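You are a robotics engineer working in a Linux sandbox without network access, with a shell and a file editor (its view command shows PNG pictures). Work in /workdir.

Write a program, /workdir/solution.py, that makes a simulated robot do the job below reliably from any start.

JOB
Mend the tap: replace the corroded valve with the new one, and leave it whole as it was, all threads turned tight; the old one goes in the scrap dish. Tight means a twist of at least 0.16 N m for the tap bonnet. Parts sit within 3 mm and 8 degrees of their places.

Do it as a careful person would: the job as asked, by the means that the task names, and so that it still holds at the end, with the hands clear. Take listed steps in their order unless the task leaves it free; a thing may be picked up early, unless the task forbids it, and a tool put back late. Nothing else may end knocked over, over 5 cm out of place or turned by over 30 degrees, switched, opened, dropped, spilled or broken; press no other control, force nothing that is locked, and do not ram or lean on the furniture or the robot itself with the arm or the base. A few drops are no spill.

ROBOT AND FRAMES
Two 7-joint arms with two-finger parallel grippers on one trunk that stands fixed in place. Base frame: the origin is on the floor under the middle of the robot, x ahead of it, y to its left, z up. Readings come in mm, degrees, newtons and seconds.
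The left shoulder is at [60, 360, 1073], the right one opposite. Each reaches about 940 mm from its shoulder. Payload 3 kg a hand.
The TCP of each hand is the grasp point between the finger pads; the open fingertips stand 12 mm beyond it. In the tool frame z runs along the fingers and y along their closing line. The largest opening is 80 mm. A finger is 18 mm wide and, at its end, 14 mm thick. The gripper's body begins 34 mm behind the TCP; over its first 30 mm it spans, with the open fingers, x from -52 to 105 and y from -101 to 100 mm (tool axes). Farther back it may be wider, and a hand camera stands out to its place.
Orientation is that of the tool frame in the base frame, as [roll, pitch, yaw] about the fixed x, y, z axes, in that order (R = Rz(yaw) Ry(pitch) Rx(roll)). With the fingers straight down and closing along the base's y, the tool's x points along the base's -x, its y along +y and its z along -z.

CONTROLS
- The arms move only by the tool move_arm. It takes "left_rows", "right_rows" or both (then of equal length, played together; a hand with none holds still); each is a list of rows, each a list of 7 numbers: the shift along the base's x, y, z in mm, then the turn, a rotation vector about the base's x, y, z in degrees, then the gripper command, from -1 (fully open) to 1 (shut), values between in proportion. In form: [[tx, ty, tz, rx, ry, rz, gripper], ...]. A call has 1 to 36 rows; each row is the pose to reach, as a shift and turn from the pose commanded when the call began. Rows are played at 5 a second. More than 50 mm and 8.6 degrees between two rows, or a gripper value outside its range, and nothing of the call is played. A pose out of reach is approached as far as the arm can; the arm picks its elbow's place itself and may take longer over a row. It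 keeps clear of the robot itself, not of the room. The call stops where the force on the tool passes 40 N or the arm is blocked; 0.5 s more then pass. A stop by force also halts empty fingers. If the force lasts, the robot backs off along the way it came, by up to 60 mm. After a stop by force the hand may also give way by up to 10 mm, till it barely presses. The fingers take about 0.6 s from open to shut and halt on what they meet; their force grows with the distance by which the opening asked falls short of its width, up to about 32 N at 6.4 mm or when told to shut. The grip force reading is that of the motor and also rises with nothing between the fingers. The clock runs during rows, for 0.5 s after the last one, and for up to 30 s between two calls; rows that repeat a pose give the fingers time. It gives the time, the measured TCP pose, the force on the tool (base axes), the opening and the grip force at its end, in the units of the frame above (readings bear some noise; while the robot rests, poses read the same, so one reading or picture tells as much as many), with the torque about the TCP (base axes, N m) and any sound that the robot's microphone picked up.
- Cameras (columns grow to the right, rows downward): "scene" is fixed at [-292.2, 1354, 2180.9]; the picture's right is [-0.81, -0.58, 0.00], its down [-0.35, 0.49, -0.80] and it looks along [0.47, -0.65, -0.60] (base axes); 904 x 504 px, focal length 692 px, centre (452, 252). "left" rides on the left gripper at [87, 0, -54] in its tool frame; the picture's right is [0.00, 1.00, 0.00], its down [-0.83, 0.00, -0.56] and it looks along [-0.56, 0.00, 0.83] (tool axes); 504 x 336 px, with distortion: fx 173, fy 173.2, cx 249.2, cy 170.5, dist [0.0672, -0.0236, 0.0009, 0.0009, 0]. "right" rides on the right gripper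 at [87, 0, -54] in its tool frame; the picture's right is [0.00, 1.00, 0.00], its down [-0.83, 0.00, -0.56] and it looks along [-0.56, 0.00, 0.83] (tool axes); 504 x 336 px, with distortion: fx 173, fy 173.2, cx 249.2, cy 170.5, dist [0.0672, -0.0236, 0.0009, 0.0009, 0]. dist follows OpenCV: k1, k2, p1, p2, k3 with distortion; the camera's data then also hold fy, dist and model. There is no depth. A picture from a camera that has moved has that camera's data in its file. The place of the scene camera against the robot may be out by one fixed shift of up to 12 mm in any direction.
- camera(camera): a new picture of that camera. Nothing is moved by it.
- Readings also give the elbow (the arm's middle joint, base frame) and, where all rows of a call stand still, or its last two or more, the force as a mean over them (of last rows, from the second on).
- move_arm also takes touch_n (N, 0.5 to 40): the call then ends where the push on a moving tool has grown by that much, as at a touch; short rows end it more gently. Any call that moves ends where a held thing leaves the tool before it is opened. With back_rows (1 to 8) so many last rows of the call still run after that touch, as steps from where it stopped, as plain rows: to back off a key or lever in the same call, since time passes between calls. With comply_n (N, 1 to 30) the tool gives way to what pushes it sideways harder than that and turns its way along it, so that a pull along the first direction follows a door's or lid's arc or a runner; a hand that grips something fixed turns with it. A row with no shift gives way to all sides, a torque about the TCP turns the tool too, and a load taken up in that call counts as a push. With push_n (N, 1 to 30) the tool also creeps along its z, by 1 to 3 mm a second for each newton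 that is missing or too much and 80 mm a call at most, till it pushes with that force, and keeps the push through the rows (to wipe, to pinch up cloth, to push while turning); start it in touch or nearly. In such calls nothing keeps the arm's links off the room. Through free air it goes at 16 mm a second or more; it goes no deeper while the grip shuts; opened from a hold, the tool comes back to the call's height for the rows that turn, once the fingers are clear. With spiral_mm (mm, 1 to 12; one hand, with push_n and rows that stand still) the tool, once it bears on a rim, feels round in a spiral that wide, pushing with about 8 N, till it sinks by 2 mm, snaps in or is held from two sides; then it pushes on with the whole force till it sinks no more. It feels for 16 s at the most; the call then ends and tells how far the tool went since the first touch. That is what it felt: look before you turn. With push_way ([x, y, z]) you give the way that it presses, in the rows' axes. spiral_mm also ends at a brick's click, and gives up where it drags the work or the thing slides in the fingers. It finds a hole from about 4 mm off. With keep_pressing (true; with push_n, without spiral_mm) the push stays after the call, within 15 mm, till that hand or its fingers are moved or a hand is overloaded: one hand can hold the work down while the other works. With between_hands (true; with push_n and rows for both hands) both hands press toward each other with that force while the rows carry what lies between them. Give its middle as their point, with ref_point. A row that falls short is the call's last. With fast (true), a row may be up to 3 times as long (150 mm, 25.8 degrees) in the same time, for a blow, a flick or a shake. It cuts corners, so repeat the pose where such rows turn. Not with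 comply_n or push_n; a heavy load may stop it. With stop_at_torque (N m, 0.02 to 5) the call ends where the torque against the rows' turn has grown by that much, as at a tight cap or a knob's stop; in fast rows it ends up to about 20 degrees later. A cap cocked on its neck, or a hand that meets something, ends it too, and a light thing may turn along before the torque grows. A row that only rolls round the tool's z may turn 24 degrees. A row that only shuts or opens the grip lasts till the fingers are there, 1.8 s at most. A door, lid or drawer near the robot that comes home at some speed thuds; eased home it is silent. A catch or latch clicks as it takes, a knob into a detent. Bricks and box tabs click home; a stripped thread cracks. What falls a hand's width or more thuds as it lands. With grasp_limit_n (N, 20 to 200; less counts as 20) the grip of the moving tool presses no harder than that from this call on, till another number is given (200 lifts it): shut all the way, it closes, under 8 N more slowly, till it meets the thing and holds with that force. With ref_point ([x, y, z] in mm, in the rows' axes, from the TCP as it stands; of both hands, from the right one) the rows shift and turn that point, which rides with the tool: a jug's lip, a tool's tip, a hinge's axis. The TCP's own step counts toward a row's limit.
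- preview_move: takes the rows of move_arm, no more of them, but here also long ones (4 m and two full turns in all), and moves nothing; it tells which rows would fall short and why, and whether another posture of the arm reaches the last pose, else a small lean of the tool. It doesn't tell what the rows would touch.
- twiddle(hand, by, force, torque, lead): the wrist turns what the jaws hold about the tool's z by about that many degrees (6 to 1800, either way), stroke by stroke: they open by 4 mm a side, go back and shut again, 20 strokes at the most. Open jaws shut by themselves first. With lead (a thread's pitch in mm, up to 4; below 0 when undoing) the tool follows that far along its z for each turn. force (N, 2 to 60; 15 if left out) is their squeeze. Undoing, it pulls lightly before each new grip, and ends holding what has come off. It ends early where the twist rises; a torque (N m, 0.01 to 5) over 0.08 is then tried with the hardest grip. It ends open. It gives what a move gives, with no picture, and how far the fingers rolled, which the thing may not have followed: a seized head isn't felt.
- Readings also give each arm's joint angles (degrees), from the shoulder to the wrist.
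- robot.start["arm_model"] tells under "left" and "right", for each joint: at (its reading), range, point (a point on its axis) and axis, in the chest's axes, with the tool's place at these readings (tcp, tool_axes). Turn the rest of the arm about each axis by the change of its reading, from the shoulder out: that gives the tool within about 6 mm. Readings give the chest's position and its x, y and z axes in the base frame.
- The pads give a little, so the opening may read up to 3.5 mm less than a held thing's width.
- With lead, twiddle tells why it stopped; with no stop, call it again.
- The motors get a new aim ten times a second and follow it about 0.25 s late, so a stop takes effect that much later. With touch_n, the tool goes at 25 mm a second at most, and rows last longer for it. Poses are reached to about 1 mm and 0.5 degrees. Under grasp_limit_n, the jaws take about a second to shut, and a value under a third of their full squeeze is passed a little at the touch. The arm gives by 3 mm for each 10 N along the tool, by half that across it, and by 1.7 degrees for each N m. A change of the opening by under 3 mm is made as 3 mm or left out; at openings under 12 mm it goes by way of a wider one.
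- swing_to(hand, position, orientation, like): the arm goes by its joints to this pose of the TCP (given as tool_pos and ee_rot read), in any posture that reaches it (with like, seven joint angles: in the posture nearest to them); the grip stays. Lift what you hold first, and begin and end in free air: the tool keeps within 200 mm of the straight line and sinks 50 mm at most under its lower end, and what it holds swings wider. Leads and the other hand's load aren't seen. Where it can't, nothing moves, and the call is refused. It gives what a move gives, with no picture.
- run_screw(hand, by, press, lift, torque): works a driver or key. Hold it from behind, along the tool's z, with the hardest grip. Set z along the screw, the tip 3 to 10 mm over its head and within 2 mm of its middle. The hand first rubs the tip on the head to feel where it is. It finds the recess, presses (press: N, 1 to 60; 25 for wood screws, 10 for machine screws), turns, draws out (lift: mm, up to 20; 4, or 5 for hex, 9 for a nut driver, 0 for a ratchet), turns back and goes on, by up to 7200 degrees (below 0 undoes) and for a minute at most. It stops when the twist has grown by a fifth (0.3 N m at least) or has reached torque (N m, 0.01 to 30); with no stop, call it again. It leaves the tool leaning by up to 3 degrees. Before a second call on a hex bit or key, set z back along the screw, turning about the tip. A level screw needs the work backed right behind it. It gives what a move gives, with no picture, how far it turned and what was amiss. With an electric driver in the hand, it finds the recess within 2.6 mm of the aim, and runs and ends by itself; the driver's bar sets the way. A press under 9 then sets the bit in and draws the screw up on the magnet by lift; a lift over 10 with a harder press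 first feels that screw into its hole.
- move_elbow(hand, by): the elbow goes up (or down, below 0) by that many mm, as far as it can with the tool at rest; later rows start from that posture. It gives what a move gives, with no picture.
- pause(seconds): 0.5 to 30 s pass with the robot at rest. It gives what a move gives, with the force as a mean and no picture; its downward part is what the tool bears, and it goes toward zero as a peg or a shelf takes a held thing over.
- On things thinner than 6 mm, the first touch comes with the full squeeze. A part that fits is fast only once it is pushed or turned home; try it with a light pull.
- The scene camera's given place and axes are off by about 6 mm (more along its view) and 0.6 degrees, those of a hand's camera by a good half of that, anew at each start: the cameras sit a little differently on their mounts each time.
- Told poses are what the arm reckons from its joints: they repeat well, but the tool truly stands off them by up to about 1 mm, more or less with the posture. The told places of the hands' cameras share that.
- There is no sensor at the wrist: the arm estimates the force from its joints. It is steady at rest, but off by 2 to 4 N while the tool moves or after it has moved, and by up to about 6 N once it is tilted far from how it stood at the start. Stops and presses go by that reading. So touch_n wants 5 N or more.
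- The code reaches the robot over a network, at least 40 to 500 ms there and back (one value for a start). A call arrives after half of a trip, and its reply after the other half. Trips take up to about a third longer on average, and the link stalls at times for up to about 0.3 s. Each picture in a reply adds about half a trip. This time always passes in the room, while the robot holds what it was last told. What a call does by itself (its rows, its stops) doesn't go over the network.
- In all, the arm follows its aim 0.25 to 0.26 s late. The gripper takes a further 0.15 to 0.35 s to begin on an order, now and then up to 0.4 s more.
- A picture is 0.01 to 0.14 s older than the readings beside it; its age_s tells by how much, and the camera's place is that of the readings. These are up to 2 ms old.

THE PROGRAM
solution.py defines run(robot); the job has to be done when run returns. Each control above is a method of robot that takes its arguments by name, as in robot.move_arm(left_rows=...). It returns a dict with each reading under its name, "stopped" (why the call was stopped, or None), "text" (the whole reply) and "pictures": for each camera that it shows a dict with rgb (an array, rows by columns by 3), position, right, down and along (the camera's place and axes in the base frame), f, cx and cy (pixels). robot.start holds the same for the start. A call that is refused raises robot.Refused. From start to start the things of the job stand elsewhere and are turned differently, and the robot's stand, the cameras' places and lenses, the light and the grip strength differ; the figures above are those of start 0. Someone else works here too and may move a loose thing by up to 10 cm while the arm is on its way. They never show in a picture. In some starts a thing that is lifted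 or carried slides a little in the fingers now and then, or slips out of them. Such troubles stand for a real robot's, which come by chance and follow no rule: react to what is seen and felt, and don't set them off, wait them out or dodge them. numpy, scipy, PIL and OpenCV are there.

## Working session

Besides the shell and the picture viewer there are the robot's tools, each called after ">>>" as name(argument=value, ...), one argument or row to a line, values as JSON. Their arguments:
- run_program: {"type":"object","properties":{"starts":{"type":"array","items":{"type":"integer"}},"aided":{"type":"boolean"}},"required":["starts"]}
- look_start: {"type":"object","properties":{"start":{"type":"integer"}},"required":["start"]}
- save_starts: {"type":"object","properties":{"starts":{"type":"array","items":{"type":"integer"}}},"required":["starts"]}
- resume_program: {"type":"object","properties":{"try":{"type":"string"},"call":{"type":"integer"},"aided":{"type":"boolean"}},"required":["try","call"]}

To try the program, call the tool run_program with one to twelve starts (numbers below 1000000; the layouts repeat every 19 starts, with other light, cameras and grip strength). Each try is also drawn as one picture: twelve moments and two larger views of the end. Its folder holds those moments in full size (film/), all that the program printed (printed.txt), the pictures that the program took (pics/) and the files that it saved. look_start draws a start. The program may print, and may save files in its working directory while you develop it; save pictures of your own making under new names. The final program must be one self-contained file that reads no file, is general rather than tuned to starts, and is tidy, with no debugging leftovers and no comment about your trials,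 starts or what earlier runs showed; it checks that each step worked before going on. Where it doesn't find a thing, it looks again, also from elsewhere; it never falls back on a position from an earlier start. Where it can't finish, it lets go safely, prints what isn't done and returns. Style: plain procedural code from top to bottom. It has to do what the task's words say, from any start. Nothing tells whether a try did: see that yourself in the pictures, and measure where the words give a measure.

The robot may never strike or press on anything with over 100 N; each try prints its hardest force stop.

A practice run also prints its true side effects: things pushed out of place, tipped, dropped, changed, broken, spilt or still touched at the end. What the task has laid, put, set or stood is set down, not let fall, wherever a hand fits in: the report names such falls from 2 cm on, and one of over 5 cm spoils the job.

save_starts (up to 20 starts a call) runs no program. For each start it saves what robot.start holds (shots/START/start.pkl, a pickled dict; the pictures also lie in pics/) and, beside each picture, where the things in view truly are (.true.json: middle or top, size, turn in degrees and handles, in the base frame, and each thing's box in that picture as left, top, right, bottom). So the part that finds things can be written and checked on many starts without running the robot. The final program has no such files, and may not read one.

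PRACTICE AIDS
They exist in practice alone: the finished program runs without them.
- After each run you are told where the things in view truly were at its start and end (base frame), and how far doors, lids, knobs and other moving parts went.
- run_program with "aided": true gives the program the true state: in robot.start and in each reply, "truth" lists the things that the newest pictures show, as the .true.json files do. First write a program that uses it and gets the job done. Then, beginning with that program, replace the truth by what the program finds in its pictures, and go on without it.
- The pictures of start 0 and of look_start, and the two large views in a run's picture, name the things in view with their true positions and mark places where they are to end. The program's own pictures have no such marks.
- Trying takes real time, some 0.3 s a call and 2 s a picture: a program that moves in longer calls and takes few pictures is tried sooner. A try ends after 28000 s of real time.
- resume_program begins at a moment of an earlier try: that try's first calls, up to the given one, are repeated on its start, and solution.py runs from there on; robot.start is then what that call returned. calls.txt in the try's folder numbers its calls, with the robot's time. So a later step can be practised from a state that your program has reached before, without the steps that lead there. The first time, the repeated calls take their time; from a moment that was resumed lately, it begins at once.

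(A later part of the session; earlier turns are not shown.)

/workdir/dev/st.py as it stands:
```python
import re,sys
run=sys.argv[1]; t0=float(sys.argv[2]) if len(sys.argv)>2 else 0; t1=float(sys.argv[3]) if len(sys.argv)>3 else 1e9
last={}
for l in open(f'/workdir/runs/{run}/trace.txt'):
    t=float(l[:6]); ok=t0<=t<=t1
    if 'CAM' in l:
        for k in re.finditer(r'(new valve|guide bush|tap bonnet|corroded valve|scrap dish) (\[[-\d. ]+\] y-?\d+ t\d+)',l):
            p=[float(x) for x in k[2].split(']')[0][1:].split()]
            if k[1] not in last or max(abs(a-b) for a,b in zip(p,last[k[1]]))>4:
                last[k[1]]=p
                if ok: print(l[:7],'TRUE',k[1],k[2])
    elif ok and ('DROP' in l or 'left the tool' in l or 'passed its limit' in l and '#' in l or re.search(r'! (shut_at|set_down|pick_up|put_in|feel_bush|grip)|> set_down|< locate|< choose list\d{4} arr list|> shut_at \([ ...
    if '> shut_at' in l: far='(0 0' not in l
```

```bash
cd /workdir; python dev/st.py 044_start252; echo; cat runs/044_start252/printed.txt | head -40; ls runs/044_start252; wc -l src/*; cat build.sh
```

```text
 36.7 #23 [-0.3 -0.5 129.7 45.2 -0.2] e g11.7 F[0.0 -2.6 -1.2] T-0.07 stopped in row 4 (left hand): the force on the too
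 136.0 > set_down [-20.0 315.0 57.0 -90.0 0.0]
 163.2 ! shut_at Mishap('the fingers met something on their way down')
 163.2 ! grip Mishap('the fingers met something on their way down')
 178.3 > set_down [-70.0 165.0 21.5 0.0 0.0]
 201.1 < locate = [30.3 -270.4 11.0 90.2 0.0] (0.7s)
 217.0 > set_down (30.33 -270.45 41.00 -15.00 0.00)
 236.7 < locate = [30.5 -270.4 11.0 90.0 0.0] (0.8s)
 244.8 < locate = [30.2 -269.3 26.0 0.0 0.0] (0.9s)
 253.7 < locate = [-39.7 -130.5 22.0 0.0 0.0] (1.1s)
 253.7 > shut_at (-39.72 -130.48 36 -120.00 0) 30
 263.6 < shut_at = 8.80 (0.0s)
 263.6 > shut_at (-39.72 -130.48 36 -30.00 0) 30
 267.5 < shut_at = 8.80 (0.0s)
 275.3 ! put_in Mishap('the new valve did not go in')
 276.8 > set_down [-70.0 -185.0 36.0 0.0 0.0]
 297.0 < locate = [-70.4 -184.3 22.0 0.0 0.0] (0.8s)
 297.0 > shut_at (-70.37 -184.26 36 -90.00 0) 30
 305.9 < shut_at = 8.80 (0.0s)
 305.9 > shut_at (-70.37 -184.26 36 0.00 0) 30
 309.9 < shut_at = 8.80 (0.0s)
 338.0 < locate = [-70.1 166.2 9.5 0.0 0.0] (0.9s)
 352.8 < shut_at = 23.40 (0.0s)
 352.8 > shut_at (-70.14 166.20 21.50 -90.00 0) 46
 356.3 < shut_at = 23.60 (0.0s)
 356.3 > shut_at (-70.14 166.20 21.50 0.00 0) 46
 360.9 < shut_at = 23.60 (0.0s)
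 440.2 < locate = [-20.0 316.6 32.0 -1.1 0.0] (1.1s)
 440.2 > shut_at (-20.03 316.56 57 -1.13 0) 70
 450.1 < shut_at = 52.50 (0.0s)
 450.1 > shut_at (-20.03 316.56 57 -91.13 0) 70
 454.6 < shut_at = 12.70 (0.0s)

Mishap: the fingers met something on their way down.
Mishap: the new valve did not go in.
The tap is mended.
calls.txt
film
film.png
log.pkl
pics
printed.txt
solution.py
trace.txt
  159 src/1_head.py
  330 src/2_see.py
  185 src/3_move.py
  488 src/4_job.py
 1162 total
#!/bin/sh
cd /workdir; cat src/[0-9]_*.py > solution.py
[ -n "$1" ] && cat dev/tail.py >> solution.py
[ -n "$2" ] && cat dev/$2.py >> solution.py
python -c "import solution" && wc -l solution.py
```

```bash
cd /workdir; cat runs/044_start252/calls.txt | cut -c1-220 | head -220
```

```text
1 3.0 s move_arm
2 5.1 s move_arm
3 5.2 s camera
4 7.1 s move_arm
5 7.1 s camera
6 9.7 s move_arm
7 9.7 s camera
8 12.3 s move_arm
9 12.4 s camera
10 16.3 s move_arm
11 16.4 s camera
12 17.4 s move_arm
13 18.8 s move_arm
14 22.0 s move_arm
15 22.8 s move_arm
16 25.8 s move_arm
17 26.7 s move_arm
18 29.1 s move_arm
19 29.8 s move_arm
20 31.2 s move_arm
21 33.4 s move_arm
22 35.1 s move_arm
23 36.7 s move_arm
24 37.5 s move_arm
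25 39.4 s move_arm
26 44.2 s move_arm
27 45.4 s move_arm
28 46.9 s move_arm
29 49.3 s move_arm
30 50.0 s move_arm
31 51.6 s move_arm
32 52.4 s move_arm
33 54.0 s move_arm
34 56.3 s move_arm
35 57.3 s move_arm
36 58.9 s move_arm
37 61.3 s move_arm
38 62.1 s move_arm
39 63.6 s move_arm
40 64.4 s move_arm
41 66.4 s move_arm
42 68.7 s move_arm
43 69.7 s move_arm
44 71.5 s move_arm
45 73.8 s move_arm
46 74.6 s move_arm
47 76.2 s move_arm
48 77.0 s move_arm
49 78.5 s move_arm
50 80.9 s move_arm
51 81.9 s move_arm
52 83.4 s move_arm
53 85.8 s move_arm
54 86.7 s move_arm
55 88.2 s move_arm
56 89.0 s move_arm
57 90.5 s move_arm
58 92.9 s move_arm
59 93.9 s move_arm
60 95.4 s move_arm
61 97.8 s move_arm
62 98.5 s move_arm
63 100.1 s move_arm
64 100.8 s move_arm
65 102.2 s move_arm
66 104.6 s move_arm
67 105.5 s move_arm
68 107.1 s move_arm
69 109.5 s move_arm
70 110.2 s move_arm
71 111.7 s move_arm
72 112.5 s move_arm
73 114.5 s move_arm
74 116.8 s move_arm
75 117.8 s move_arm
76 119.4 s move_arm
77 121.7 s move_arm
78 122.5 s move_arm
79 124.0 s move_arm
80 124.8 s move_arm
81 126.4 s move_arm
82 128.7 s move_arm
83 129.7 s move_arm
84 131.5 s move_arm
85 133.9 s move_arm
86 134.6 s move_arm
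87 136.0 s move_arm
88 137.9 s preview_move
89 139.1 s move_arm
90 143.1 s move_arm
91 144.4 s move_arm
92 148.2 s move_arm
93 149.7 s move_arm
94 150.7 s move_arm
95 151.6 s move_arm
96 154.6 s move_arm
97 155.9 s move_arm
98 159.2 s move_arm
99 160.0 s move_arm
100 161.1 s move_arm
101 161.9 s move_arm
102 163.2 s move_arm
103 164.3 s move_arm
104 165.7 s move_arm
105 166.5 s move_arm
106 167.9 s move_arm
107 171.3 s move_arm
108 172.1 s move_arm
109 173.2 s move_arm
110 174.0 s move_arm
111 176.4 s move_arm
112 177.1 s move_arm
113 178.3 s move_arm
114 180.9 s preview_move
115 182.0 s move_arm
116 183.2 s move_arm
117 185.3 s move_arm
118 189.1 s move_arm
119 190.2 s move_arm
120 191.0 s move_arm
121 192.2 s move_arm
122 192.2 s preview_move
123 193.4 s move_arm
124 196.4 s move_arm
125 197.3 s move_arm
126 197.4 s camera
127 197.7 s preview_move
128 200.1 s move_arm
129 201.1 s move_arm
130 201.1 s camera
131 203.6 s move_arm
132 204.4 s move_arm
133 206.1 s move_arm
134 209.6 s move_arm
135 210.4 s move_arm
136 211.6 s move_arm
137 212.5 s move_arm
138 214.8 s move_arm
139 215.6 s move_arm
140 217.0 s move_arm
141 217.1 s preview_move
142 218.2 s move_arm
143 221.0 s move_arm
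144 222.1 s move_arm
145 226.1 s move_arm
146 227.2 s move_arm
147 228.2 s move_arm
148 229.7 s move_arm
149 229.9 s preview_move
150 230.9 s move_arm
151 231.9 s move_arm
152 232.8 s move_arm
153 232.9 s camera
154 233.3 s preview_move
155 235.7 s move_arm
156 236.7 s move_arm
157 236.7 s camera
158 237.2 s preview_move
159 239.6 s move_arm
160 240.7 s move_arm
161 240.8 s camera
162 241.2 s preview_move
163 243.6 s move_arm
164 244.8 s move_arm
165 244.8 s camera
166 245.3 s preview_move
167 246.3 s move_arm
168 248.8 s move_arm
169 249.8 s move_arm
170 249.8 s camera
171 250.4 s preview_move
172 252.8 s move_arm
173 253.7 s move_arm
174 253.8 s camera
175 254.4 s preview_move
176 256.0 s move_arm
177 258.4 s move_arm
178 259.4 s move_arm
179 261.7 s move_arm
180 262.5 s move_arm
181 263.6 s move_arm
182 264.6 s move_arm
183 266.4 s move_arm
184 267.5 s move_arm
185 268.5 s move_arm
186 270.4 s move_arm
187 271.6 s move_arm
188 272.4 s move_arm
189 273.5 s move_arm
190 275.3 s move_arm
191 276.8 s move_arm
192 279.8 s preview_move
193 281.1 s move_arm
194 283.3 s move_arm
195 287.0 s move_arm
196 288.2 s move_arm
197 288.9 s move_arm
198 290.3 s move_arm
199 290.4 s preview_move
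200 291.5 s move_arm
201 292.3 s move_arm
202 293.2 s move_arm
203 293.3 s camera
204 293.7 s preview_move
205 296.1 s move_arm
206 297.0 s move_arm
207 297.1 s camera
208 297.7 s preview_move
209 299.0 s move_arm
210 300.6 s move_arm
211 301.6 s move_arm
212 303.9 s move_arm
213 304.7 s move_arm
214 305.9 s move_arm
215 306.8 s move_arm
216 308.6 s move_arm
217 309.9 s move_arm
218 310.7 s move_arm
219 313.0 s move_arm
220 314.2 s move_arm
```

```bash
cd /workdir; sed -n 1,70p runs/044_start252/trace.txt | cut -c1-260
```

```text
   0.0 > attempt park_right_hand
   0.0  > park_right_hand 
   0.0   > use_hand right
   3.0   #1 [379.8 -479.8 1150.3 0.0 0.1] e[-0.2 0.2 0.3] g80.1 F[1.5 -0.1 -0.1] T0.08  
   3.0   > use_hand left
   3.0 > attempt survey
   3.0  > survey 
   3.0   > find_tap 
   3.0    < spot_tap dict = True (0.4s)
   5.1    #2 [-61.0 -0.1 340.1 0.3 -19.8] e[-1.0 -0.1 0.1] g80.1 F[-0.5 -3.0 -1.6] T0.03  
   5.1    #3 CAM0 
   7.1    #4 [-0.9 0.3 240.3 -0.3 -0.2] e[-0.9 0.3 0.3] g80.1 F[1.7 -1.3 -0.5] T-0.12  
   7.1    #5 CAM1 
   9.7    #6 [-0.5 0.3 170.4 44.9 0.0] e[-0.5 0.3 0.4] g80.1 F[0.0 -1.7 0.1] T-0.05  
   9.7    #7 CAM2 
  12.3    #8 [-0.3 0.2 170.0 0.0 0.0] e[-0.3 0.2 0.0] g80.1 F[1.5 -1.5 1.7] T-0.06  
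  12.3    #9 CAM3 
  16.3    #10 [-0.7 -0.2 170.1 -90.0 -0.2] e[-0.7 -0.2 0.1] g80.1 F[-1.2 -2.0 0.7] T-0.02  
  16.3    #11 CAM4 
  17.4    #12 [-0.8 0.2 170.1 -89.8 -0.2] e[-0.8 0.2 0.1] g80.1 F[-1.1 -2.0 0.7] T-0.04  
  18.8    #13 [-0.8 0.2 170.1 -89.8 -0.2] e[-0.8 0.2 0.1] g0.0 F[-1.2 -1.9 0.6] T-0.04  
  22.0    #14 [-0.3 0.5 145.7 -89.8 -0.2] e g0.0 F[-0.7 -1.5 1.2] T0.20 stopped in row 13 (left hand): the force on the tool changed stopped in row 13 (left hand): the force on the tool changed by as much as was asked; the commanded pose now lies on the row's 
  22.8    #15 [-0.7 0.1 160.7 -89.9 -0.2] e[-0.7 0.1 -0.3] g0.0 F[0.1 -1.2 -2.4] T-0.18  
  22.8   < find_tap  = (dict dict dict dict dict) (1.7s)
  22.8   < find scrap dish (view) = (0.87 [28.6 -271.1 11.0 90.1 0.0]) (0.0s)
  22.8   < find scrap dish (view) = (0.97 [30.6 -270.3 11.0 90.3 0.0]) (0.2s)
  22.8   < find scrap dish (view) = (0.54 [110.9 46.2 11.0 166.1 0.0]) (0.1s)
  22.8   < find scrap dish (view) = (0.91 [30.3 -268.7 11.0 90.4 0.0]) (0.2s)
  22.8   < find scrap dish (view) = (0.94 [29.6 -271.8 11.0 89.8 0.0]) (0.2s)
  22.8   < find new valve (view) = (0.55 [-40.0 -131.6 22.0 0.0 0.0]) (0.0s)
  22.8   < find new valve (view) = (0.90 [-39.7 -131.1 22.0 0.0 0.0]) (0.0s)
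  22.8   < find new valve (view) = (0.33 [-38.8 -131.0 22.0 0.0 0.0]) (0.0s)
  22.8   < find new valve (view) = (0.93 [-40.1 -130.8 22.0 0.0 0.0]) (0.1s)
  22.8   < find new valve (view) = (0.13 [-43.7 -145.7 7.0 87.8 97.0]) (0.0s)
  22.8 > attempt unscrew_bonnet
  22.8  > unscrew_bonnet 
  22.8   > grip bonnet (0 0 127 -90 0) 12
  22.8    > shut_at (0 0 127 -90 0) 70
  25.8     #16 [-0.6 -0.0 160.7 -89.8 -0.2] e[-0.6 -0.0 -0.3] g69.7 F[-0.5 -1.5 -1.8] T-0.15  
  26.7     #17 [-0.5 0.2 161.8 -89.8 -0.2] e[-0.5 0.2 -0.2] g69.7 F[-1.0 -3.2 -0.8] T-0.18  
  29.1     #18 [-0.3 -0.1 126.8 -89.9 -0.2] e[-0.3 -0.1 -0.2] g69.7 F[-1.1 -1.1 1.5] T0.24  
  29.8     #19 [-0.4 -0.1 126.5 -89.9 -0.2] e[-0.4 -0.1 -0.5] g69.7 F[-1.1 -1.1 1.4] T0.24  
  31.2     #20 [-0.4 -0.1 126.5 -89.9 -0.2] e[-0.4 -0.1 -0.5] g12.5 F[-1.7 -0.9 1.2] T0.27  
  31.2    < shut_at  = 13.00 (0.0s)
  33.4   #21 [-0.8 -0.5 127.3 0.2 -0.1] e[-0.8 -0.5 0.3] g12.5 F[-1.7 -6.1 3.5] T-0.06  
  35.1   #22 [-0.2 -0.2 127.7 45.1 -0.1] e[-0.2 -0.2 0.7] g12.5 F[-1.3 -1.9 3.1] T-0.12  
  35.1   > undo_thread 127.56
  35.1    > comes_loose 
  36.7     #23 [-0.3 -0.5 129.7 45.2 -0.2] e g11.7 F[0.0 -2.6 -1.2] T-0.07 stopped in row 4 (left hand): the force on the tool passed i stops so far: 1, the hardest at 40 N | stopped in row 4 (left hand): the force on the tool passed its limit at 40 N (the rea
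  36.7    < comes_loose  = False (0.0s)
  37.5    #24 [-0.2 -0.5 129.7 45.1 -0.2] e[0.1 0.0 2.1] g11.7 F[-1.7 -1.5 3.2] T-0.07  stops so far: 1, the hardest at 40 N
  37.5    > grip bonnet (0 0 127.56 -135 0) 12
  37.5     > shut_at (0 0 127.56 -135 0) 70
  39.4      #25 [-0.2 -0.4 129.7 45.2 -0.2] e[0.1 0.1 2.1] g69.7 F[-0.2 -1.8 -0.6] T-0.11  stops so far: 1, the hardest at 40 N
  44.2      #26 [-0.4 -0.6 128.1 -119.6 0.2] e[-0.4 -0.6 0.5] g69.7 F[-0.2 -1.2 -1.6] T-0.06  stops so far: 1, the hardest at 40 N
  45.4      #27 [-0.1 0.7 128.0 -135.1 0.2] e[-0.1 0.7 0.4] g69.7 F[-0.7 -2.4 -0.2] T-0.08  stops so far: 1, the hardest at 40 N
  46.9      #28 [0.3 0.2 128.3 -135.1 0.2] e[0.3 0.2 0.7] g12.0 F[1.9 -3.0 0.0] T-0.16  stops so far: 1, the hardest at 40 N
  46.9     < shut_at  = 12.50 (0.0s)
  49.3    #29 [-0.0 -0.1 129.0 27.3 0.2] e[-0.0 -0.1 1.4] g12.0 F[-1.1 -0.8 3.2] T-0.07  stops so far: 1, the hardest at 40 N
  50.0    #30 [-0.0 -0.1 129.1 45.1 0.2] e[-0.0 -0.1 1.5] g12.0 F[-3.1 -3.0 4.0] T0.01  stops so far: 1, the hardest at 40 N
  50.0    > comes_loose 
  51.6     #31 [-0.0 -0.1 129.2 45.1 0.2] e g12.0 F[-2.5 -3.2 1.1] T-0.01 stopped in row 4 (left hand): the force on the tool changed  stops so far: 1, the hardest at 40 N | stopped in row 4 (left hand): the force on the tool changed by as much as was asked; t
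  51.6    < comes_loose  = False (0.0s)
  52.4    #32 [-0.0 -0.1 129.2 45.1 0.2] e[-0.0 -0.1 0.9] g12.0 F[-3.1 -2.7 3.3] T-0.01  stops so far: 1, the hardest at 40 N
  52.4    > grip bonnet (0 0 128.31 -135 0) 12
  52.4     > shut_at (0 0 128.31 -135 0) 70
  54.0      #33 [-0.1 -0.0 128.8 45.1 0.2] e[-0.1 -0.0 0.5] g69.9 F[0.0 -0.7 -1.9] T0.04  stops so far: 1, the hardest at 40 N
  56.3      #34 [-0.5 0.0 128.2 -117.2 -0.1] e[-0.5 -0.0 -0.1] g69.9 F[-0.2 -1.3 0.0] T0.18  stops so far: 1, the hardest at 40 N
  57.3      #35 [-0.5 0.7 128.5 -134.9 -0.2] e[-0.5 0.7 0.2] g69.9 F[-1.3 -1.9 1.6] T-0.06  stops so far: 1, the hardest at 40 N
  58.9      #36 [0.1 0.1 128.7 -134.9 -0.2] e[0.1 0.1 0.4] g12.0 F[1.6 -5.1 -1.1] T-0.14  stops so far: 1, the hardest at 40 N
```

```bash
cd /workdir; cat src/1_head.py src/3_move.py
```

```text
"""Mend the tap: swap the corroded valve for the new one, and put the old one in the scrap dish.

Lengths are in mm and angles in degrees. Unless said otherwise, places are given in the tap's
frame: the origin is on the table under the bonnet, x points away from the table's front edge,
y along the pipe toward the wooden block, and z up. A pose of the hand is [x, y, z, yaw, tilt]:
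at yaw 0 the jaws close along y, and a tilt above 0 points the fingers forward.
"""
import contextlib
import itertools
from types import SimpleNamespace

import cv2
import numpy as np
from scipy import ndimage, optimize
from scipy.spatial.transform import Rotation


# ---------------------------------------------------------------- shapes

def drum(radius, low, high, top_radius=None):
    """Corners of an upright cylinder or cone."""
    angles = np.radians(np.arange(0, 360, 22.5))
    return np.array([[r * np.cos(a), r * np.sin(a), z]
                     for r, z in ((radius, low), (top_radius or radius, high)) for a in angles])


def rod(radius, start, end, height):
    """Corners of a cylinder that lies along y."""
    return drum(radius, start, end)[:, [0, 2, 1]] + [0, 0, height]


def box(*ranges):
    """All the points with these coordinates."""
    return np.array(list(itertools.product(*ranges)), float)


def valve(name, colour, washer, hold):
    return SimpleNamespace(
        name=name, pieces=[(colour, drum(8.5, 6, 10)), (colour, drum(4, 10, 44)), (washer, drum(8.3, 0, 6))],
        height=44, rests=(0, 97), hold=hold, width=8, yaw=0, waist=(33, 8),
        seat=58, caught=62, snags=(74, 81), under=78)


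# pieces: convex pieces with their colours. rests: the pitches at which the thing can lie.
# hold, width, yaw: the height of the TCP over its foot, the opening and the hand's yaw when it is put in.
# waist: the same height and opening for taking it when it has fallen over.
# seat: the height of its foot on the tap. caught: the height below which it is safe to let go.
# snags: the heights between which it may catch on an edge. under: the height of the tap without it.
# While the job runs, a thing also has its place on the table and the spot where it fell, each None if unknown.
NEW_VALVE = valve('new valve', 'brass', 'brass', 36)
OLD_VALVE = valve('corroded valve', 'green', 'dark', 37)
BUSH = SimpleNamespace(
    name='guide bush', pieces=[('white', drum(12, 7, 19)), ('white', drum(8.7, 0, 7)),
                               ('black', drum(4.7, 0, 0)), ('black', drum(4.7, 19, 19))],
    height=19, rests=(0, 90), hold=21.5, width=24, yaw=0, waist=(13, 24),
    seat=71, caught=95, snags=(75, 105), under=102)
BONNET = SimpleNamespace(
    name='bonnet', pieces=[('brass', drum(17.7, 0, 36)), ('brass', drum(9, 36, 52, 5)), ('black', drum(13, 0, 0)),
                           ('dark', rod(6, -25.5, 25.5, 58))],
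    height=64, rests=(0, 90, 113), hold=57, width=12, yaw=-90, waist=(30, 35),
    seat=76, caught=87, snags=(87, 105), under=102)
DISH = SimpleNamespace(
    name='scrap dish', pieces=[('grey', box((-54, 54), (-44, 44), (0, 22)))], height=22, rests=(0,))
THINGS = (DISH, BONNET, BUSH, NEW_VALVE, OLD_VALVE)

# The tap's plate, wooden block, body, pipe, nut and spout.
TAP = [('grey', box((-38, 38), (-96, 96), (0, 11))), ('brass', box((-25, 25), (45, 80), (11, 73))),
       ('brass', drum(18, 38, 78)), ('brass', rod(10, 0, 102, 50)), ('brass', rod(16, 20, 32, 50)),
       ('brass', rod(7, -62, 0, 50)), ('brass', drum(7, 20, 50) + [0, -58, 0])]
BOLTS = np.vstack([box((-28, 28), (-88, 88), (11.3,)), box((-14, 14), (62,), (71.3,))])
BOLT_RADII = (5.3, 5.3, 5.3, 5.3, 4.2, 4.2)
PLATE_TOP = 8.5           # height at which a thing rests on the tap's plate
DISH_FLOOR = 4            # height at which a thing rests in the dish
TIGHT_TOP = 134           # top of the bonnet's handle when it is screwed home
PITCH = 1.5               # of the bonnet's thread
TWIST = 0.45              # N m at which the bonnet counts as tight, well over the noise of the reading
TRIES = 10                # for each step
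TABLE_RANGE = (660, 820)  # heights over the floor at which the table is looked for
TALLEST = 280             # nothing on the table is taller
LEAFLET_SLOPE = 2.4       # the leaflets lean back: they rise this much for each mm
LEAFLET_SETBACK = 75      # but their tops may stand no farther than this behind their feet

# The hand without its fingers, in the tool frame: body, side box, camera and wrist.
HAND = np.vstack([box((-22, -7, 7, 22), np.linspace(-102, 102, 18), (-34,)),
                  box((-32, 32), np.linspace(-102, 102, 9), (-70, -105)),
                  box((-54, -38), (-16, 0, 16), (-40, -88)),
                  box((40, 56, 72, 90), (-16, 0, 16), (-46,)), box((108,), (-16, 0, 16), (-70,)),
                  drum(90, -110, -150), drum(60, -200, -260)])
FINGERTIPS = 12          # how far they stand beyond the TCP
FINGER_WIDTH = 18
SHOULDER = np.array([60, 360, 1073])

# Spots in the base frame from which the tap is looked for.
STANDS = ((650, 120), (430, 100), (450, 330), (650, 330), (500, -100))
# Spots and yaws from which the table is searched.
LOOKOUTS = ((-100, -100, 0), (-100, 100, 0), (40, 0, -90), (40, -60, 45),
            (-60, -280, -20), (-60, 260, 0), (-180, 0, 0))

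# The map of the table has one cell a millimetre.
MAP_X, MAP_Y = np.arange(-380, 260), np.arange(-520, 560)
MAP_CORNER = np.array([MAP_X[0], MAP_Y[0]])

# All that is known at present: the tap's frame in the base frame [x, y, z, yaw] and its height (stack),
# the camera's mount, the maps of the table, the robot's last reply, and the hand's aim and load.
now = SimpleNamespace()


class Stuck(Exception):
    """The job cannot go on."""


class Mishap(Stuck):
    """A step went wrong in a way that another attempt may mend."""


def spin(yaw, pitch=0):
    return Rotation.from_euler('ZY', [yaw, pitch], degrees=True)


def heading(yaw):
    return np.array([np.cos(np.radians(yaw)), np.sin(np.radians(yaw))])


def to_base(points, frame=None):
    frame = now.frame if frame is None else frame
    return np.asarray(points, float) @ spin(frame[3]).as_matrix().T + frame[:3]


def from_base(points):
    return (np.asarray(points, float) - now.frame[:3]) @ spin(now.frame[3]).as_matrix()


def placed(thing, place):
    """The pieces of a thing whose middle is at place = [x, y, z, yaw, pitch]."""
    turn = spin(place[3], place[4]).as_matrix()
    return [(colour, (corners - [0, 0, thing.height / 2]) @ turn.T + place[:3]) for colour, corners in thing.pieces]


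def corners_of(thing, place):
    return np.vstack([corners for _, corners in placed(thing, place)])


def beyond_dish(points):
    """How far outside the middle of the dish's walls points are; below 0 they are inside."""
    return (abs((points - DISH.place[:3]) @ spin(DISH.place[3]).as_matrix())[..., :2] - [52, 42]).max(-1)


def in_dish(point, margin=-2):
    """Whether a point is in the dish, or within a margin of it."""
    return DISH.place is not None and beyond_dish(point[:3]) < margin and point[2] < DISH.height + 13 + margin


def obstacles(but=()):
    """The pieces of the tap and of the loose things whose place is known."""
    pieces = TAP + [('brass', drum(27 if now.stack > 110 else 13, 78, now.stack))]
    for thing in THINGS:
        if thing.place is not None and thing not in but:
            pieces += placed(thing, thing.place)
    return pieces


# ---------------------------------------------------------------- moving

def pose_to_base(pose):
    return np.r_[to_base(pose[:3]), pose[3] + now.frame[3], pose[4]]


def pose_from_base(pose):
    return np.r_[from_base(pose[:3]), pose[3] - now.frame[3], pose[4]]


def attitude(pose):
    return spin(pose[3], 180 - pose[4])


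def raised(pose, by):
    return np.add(pose, [0, 0, by, 0, 0])


def reading(name):
    return now.reply[f'{now.hand}_{name}']


def here():
    """The pose that the hand was last told to take."""
    return pose_from_base(now.aim)


def measured():
    """The pose that the hand reads."""
    _, y, z = Rotation.from_euler('xyz', reading('ee_rot'), degrees=True).as_matrix().T
    yaw = np.degrees(np.arctan2(-y[0], y[1]))
    tilt = np.degrees(np.arctan2(z[0] * y[1] - z[1] * y[0], -z[2]))
    return pose_from_base([*reading('tool_pos'), now.aim[3] + (yaw - now.aim[3] + 180) % 360 - 180, tilt])


def start_from_reading():
    """Count the next rows from where the hand is, not from where it was told to be."""
    now.aim = pose_to_base(measured())
    now.turn = Rotation.from_euler('xyz', reading('ee_rot'), degrees=True)


def rows_to(poses):
    rows = [[*pose[:3] - now.aim[:3], *(attitude(pose) * now.turn.inv()).as_rotvec(degrees=True), 1 - now.gap / 40]
            for pose in map(pose_to_base, poses)]
    return {now.hand + '_rows': np.array(rows).tolist()}


def play(poses, **stops):
    """Run along a straight leg in one call; tell whether a touch or a twist ended it."""
    start, end = here(), poses[-1]
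    now.reply = now.robot.move_arm(**rows_to(poses), **stops)
    stopped = now.reply['stopped']
    if stopped and (end != start).any():
        way = end - start
        end = start + way * np.clip((measured() - start) @ way / (way @ way), 0, 1)
    now.aim = pose_to_base(end)
    now.turn = attitude(now.aim)
    astray = np.linalg.norm((measured() - end)[:3]) > 8
    if astray or 'the measured one' in (stopped or ''):
        start_from_reading()
    if now.held and (reading('finger_gap') < 3 or 'left the tool' in (stopped or '')):
        thing, now.held = now.held, None
        thing.fell_at = here()[:2]
        raise Mishap(f'the {thing.name} slipped out of the fingers')
    if astray or stopped and not stops:
        raise Mishap(f'the hand did not get to its aim ({stopped or "out of reach"})')
    return bool(stopped)


def move(pose, step=None, turn=None, settle=0, **stops):
    """Go straight to a pose by so many mm and degrees a row; tell whether a touch or a twist ended it."""
    start, pose = here(), np.array(pose, float)
    way = pose - start
    roll = abs(np.r_[way[:3], start[4], pose[4]]).max() < 0.01
    step, turn = step or (25 if now.held else 40), turn or (19 if roll else 8)
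    count = int(np.ceil(max(np.linalg.norm(way[:3]) / step, np.hypot(*way[3:]) / turn) - 0.001))
    poses = [start + way * (k + 1) / count for k in range(count)] + [pose] * settle
    size = min(36, int(175 / turn)) if np.hypot(*way[3:]) > 175 else 36
    return any(play(poses[k:k + size], **stops) for k in range(0, len(poses), size))


def lower(height, step=2.5):
    """Go straight down to a height, feeling for a touch; tell whether there was one."""
    return move(raised(here(), height - here()[2]), step, touch_n=6) or measured()[2] > height + 2.5


def jaws(gap):
    """Ask for an opening, and tell the one that the jaws come to."""
    if gap != now.gap:
        now.gap, now.held = gap, None
        play([here()])
    return reading('finger_gap')


def hold(thing, place, swing=0):
    """Note that the jaws hold a thing at this place, and by how much the hand should tilt to set it down."""
    now.load = (corners_of(thing, place) - here()[:3]) @ attitude(here()).as_matrix()
    now.foot = spin(*place[3:]).apply([0, 0, -1]) @ attitude(here()).as_matrix()
    now.held, now.level, thing.place = thing, here()[4] + swing, None


def picture():
    return dict(now.robot.camera(camera=now.hand)['pictures'][now.hand], open=now.gap == 80)


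# ---------------------------------------------------------------- planning

def attitudes(poses):
    return Rotation.from_euler('ZY', np.c_[poses[:, 3], 180 - poses[:, 4]], degrees=True).as_matrix()


def in_reach(poses):
    """For each pose, whether the left arm can take it, and rise from it."""
    x, y, z = (to_base(poses[:, :3] - 207 * attitudes(poses)[..., 2]) - SHOULDER).T
    twist = poses[:, 3] + now.frame[3] - np.degrees(np.arctan2(y, x))
    spans = np.hypot(np.hypot(x, y) - 88, [z, np.maximum(z, now.frame[2] + 400 - SHOULDER[2])])
    return (spans.min(0) > 265) & (spans.max(0) < 712) & (twist > -180) & (twist < 95)


def tilt_range(height):
    """How far the hand can tilt either way with the TCP this high over the table."""
    return -35 - 0.75 * height, 24 + 0.55 * height


def room(poses, gaps, but=()):
    """For each pose, how far the hand and its load keep from things, coming from above; below 0 they may touch."""
    fingers = box((-9, 0, 9), (-14, -0.1, 0.1, 14), (FINGERTIPS, -4, -20))
    points = np.tile(np.vstack([fingers, HAND] + ([now.load] if now.held else [])), (len(poses), 1, 1))
    points[:, :len(fingers), 1] += np.sign(fingers[:, 1]) * np.reshape(gaps, (-1, 1)) / 2
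    points = points @ attitudes(poses).transpose(0, 2, 1) + poses[:, None, :3]
    x, y, z = np.moveaxis(points, -1, 0)
    setback = np.minimum(z / LEAFLET_SLOPE, LEAFLET_SETBACK)
    leaflets = np.maximum(np.interp(y, MAP_Y, now.wall) + setback - x, z - TALLEST).min(1)
    over_table = z[:, len(fingers):len(fingers) + len(HAND)].min(1)
    solid = np.where(over_table < 0, over_table, np.inf)
    for _, corners in obstacles([DISH, *but]):
        low, high = corners.min(0), corners.max(0)
        beside = abs(points - (low + high) / 2) - np.maximum((high - low) / 2, 8)
        solid = np.minimum(solid, np.maximum(beside[..., :2].max(-1), z - high[2]).min(1))

    # What is lower than the dish's rim has to be all inside its walls or all outside.
    if DISH.place is not None:
        beyond = beyond_dish(points)
        sides = [np.maximum(side - 2, z - DISH.height).min(1) for side in (beyond, -beyond)]
        solid = np.minimum(solid, np.maximum(*sides))
    return np.min([leaflets, solid, 5 * solid - 12], axis=0)


def choose(plans, costs, gaps, but=()):
    """Of plans, each a row of poses, the number of the one in reach with the most room for its cost; and that room."""
    plans = np.array(plans, float)
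    rooms = np.full(len(plans), -np.inf)
    near = np.all([in_reach(poses) for poses in plans.transpose(1, 0, 2)], axis=0)
    if near.any():
        gaps = np.broadcast_to(gaps, len(plans))[near]
        rooms[near] = np.min([room(poses, gaps, but) for poses in plans[near].transpose(1, 0, 2)], axis=0)
    for k in np.argsort(costs - np.minimum(rooms, 15))[:min(near.sum(), 20)]:
        way = [*np.linspace(here(), raised(plans[k, 0], 60), 6)[1:], *plans[k]]
        way = list(itertools.takewhile(lambda pose: abs(pose[3] - here()[3]) < 165, way))
        if 'fall short' not in now.robot.preview_move(**rows_to(way))['text']:
            return k, rooms[k]
    return None, -np.inf


def travel(pose, settle=0):
    """Go to a pose: straight up, across as low as there is room for, and straight down. Only a load goes on a slope."""
    ends = np.array([here(), pose], float)
    if abs(np.delete(ends[1] - ends[0], 2)).max() > 3:
        lowest = np.linalg.norm(now.load, axis=1).max() + 15 if now.held else ends[:, 2].max()
        ends[:, 2] = np.maximum(ends[:, 2], lowest)
        while ends[:, 2].min() < TALLEST + 80 and room(np.linspace(*ends, 25), reading('finger_gap')).min() < 12:
            ends[:, 2] = np.maximum(ends[:, 2], ends[:, 2].min() + 5)
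        move(ends[0])
        move(ends[1])
    move(pose, settle=settle)


def carry(pose):
    """Take the held thing to a pose. A small part leaves or nears the tap by its front, over bare table."""
    for end, other in ((here(), pose), (pose, here())):
        if now.held is not BONNET and np.linalg.norm(end[:2]) < 10 and other[0] < 25:
            travel([-60, 0, now.held.under + now.held.hold + 15, *end[3:]])
    travel(pose)
```

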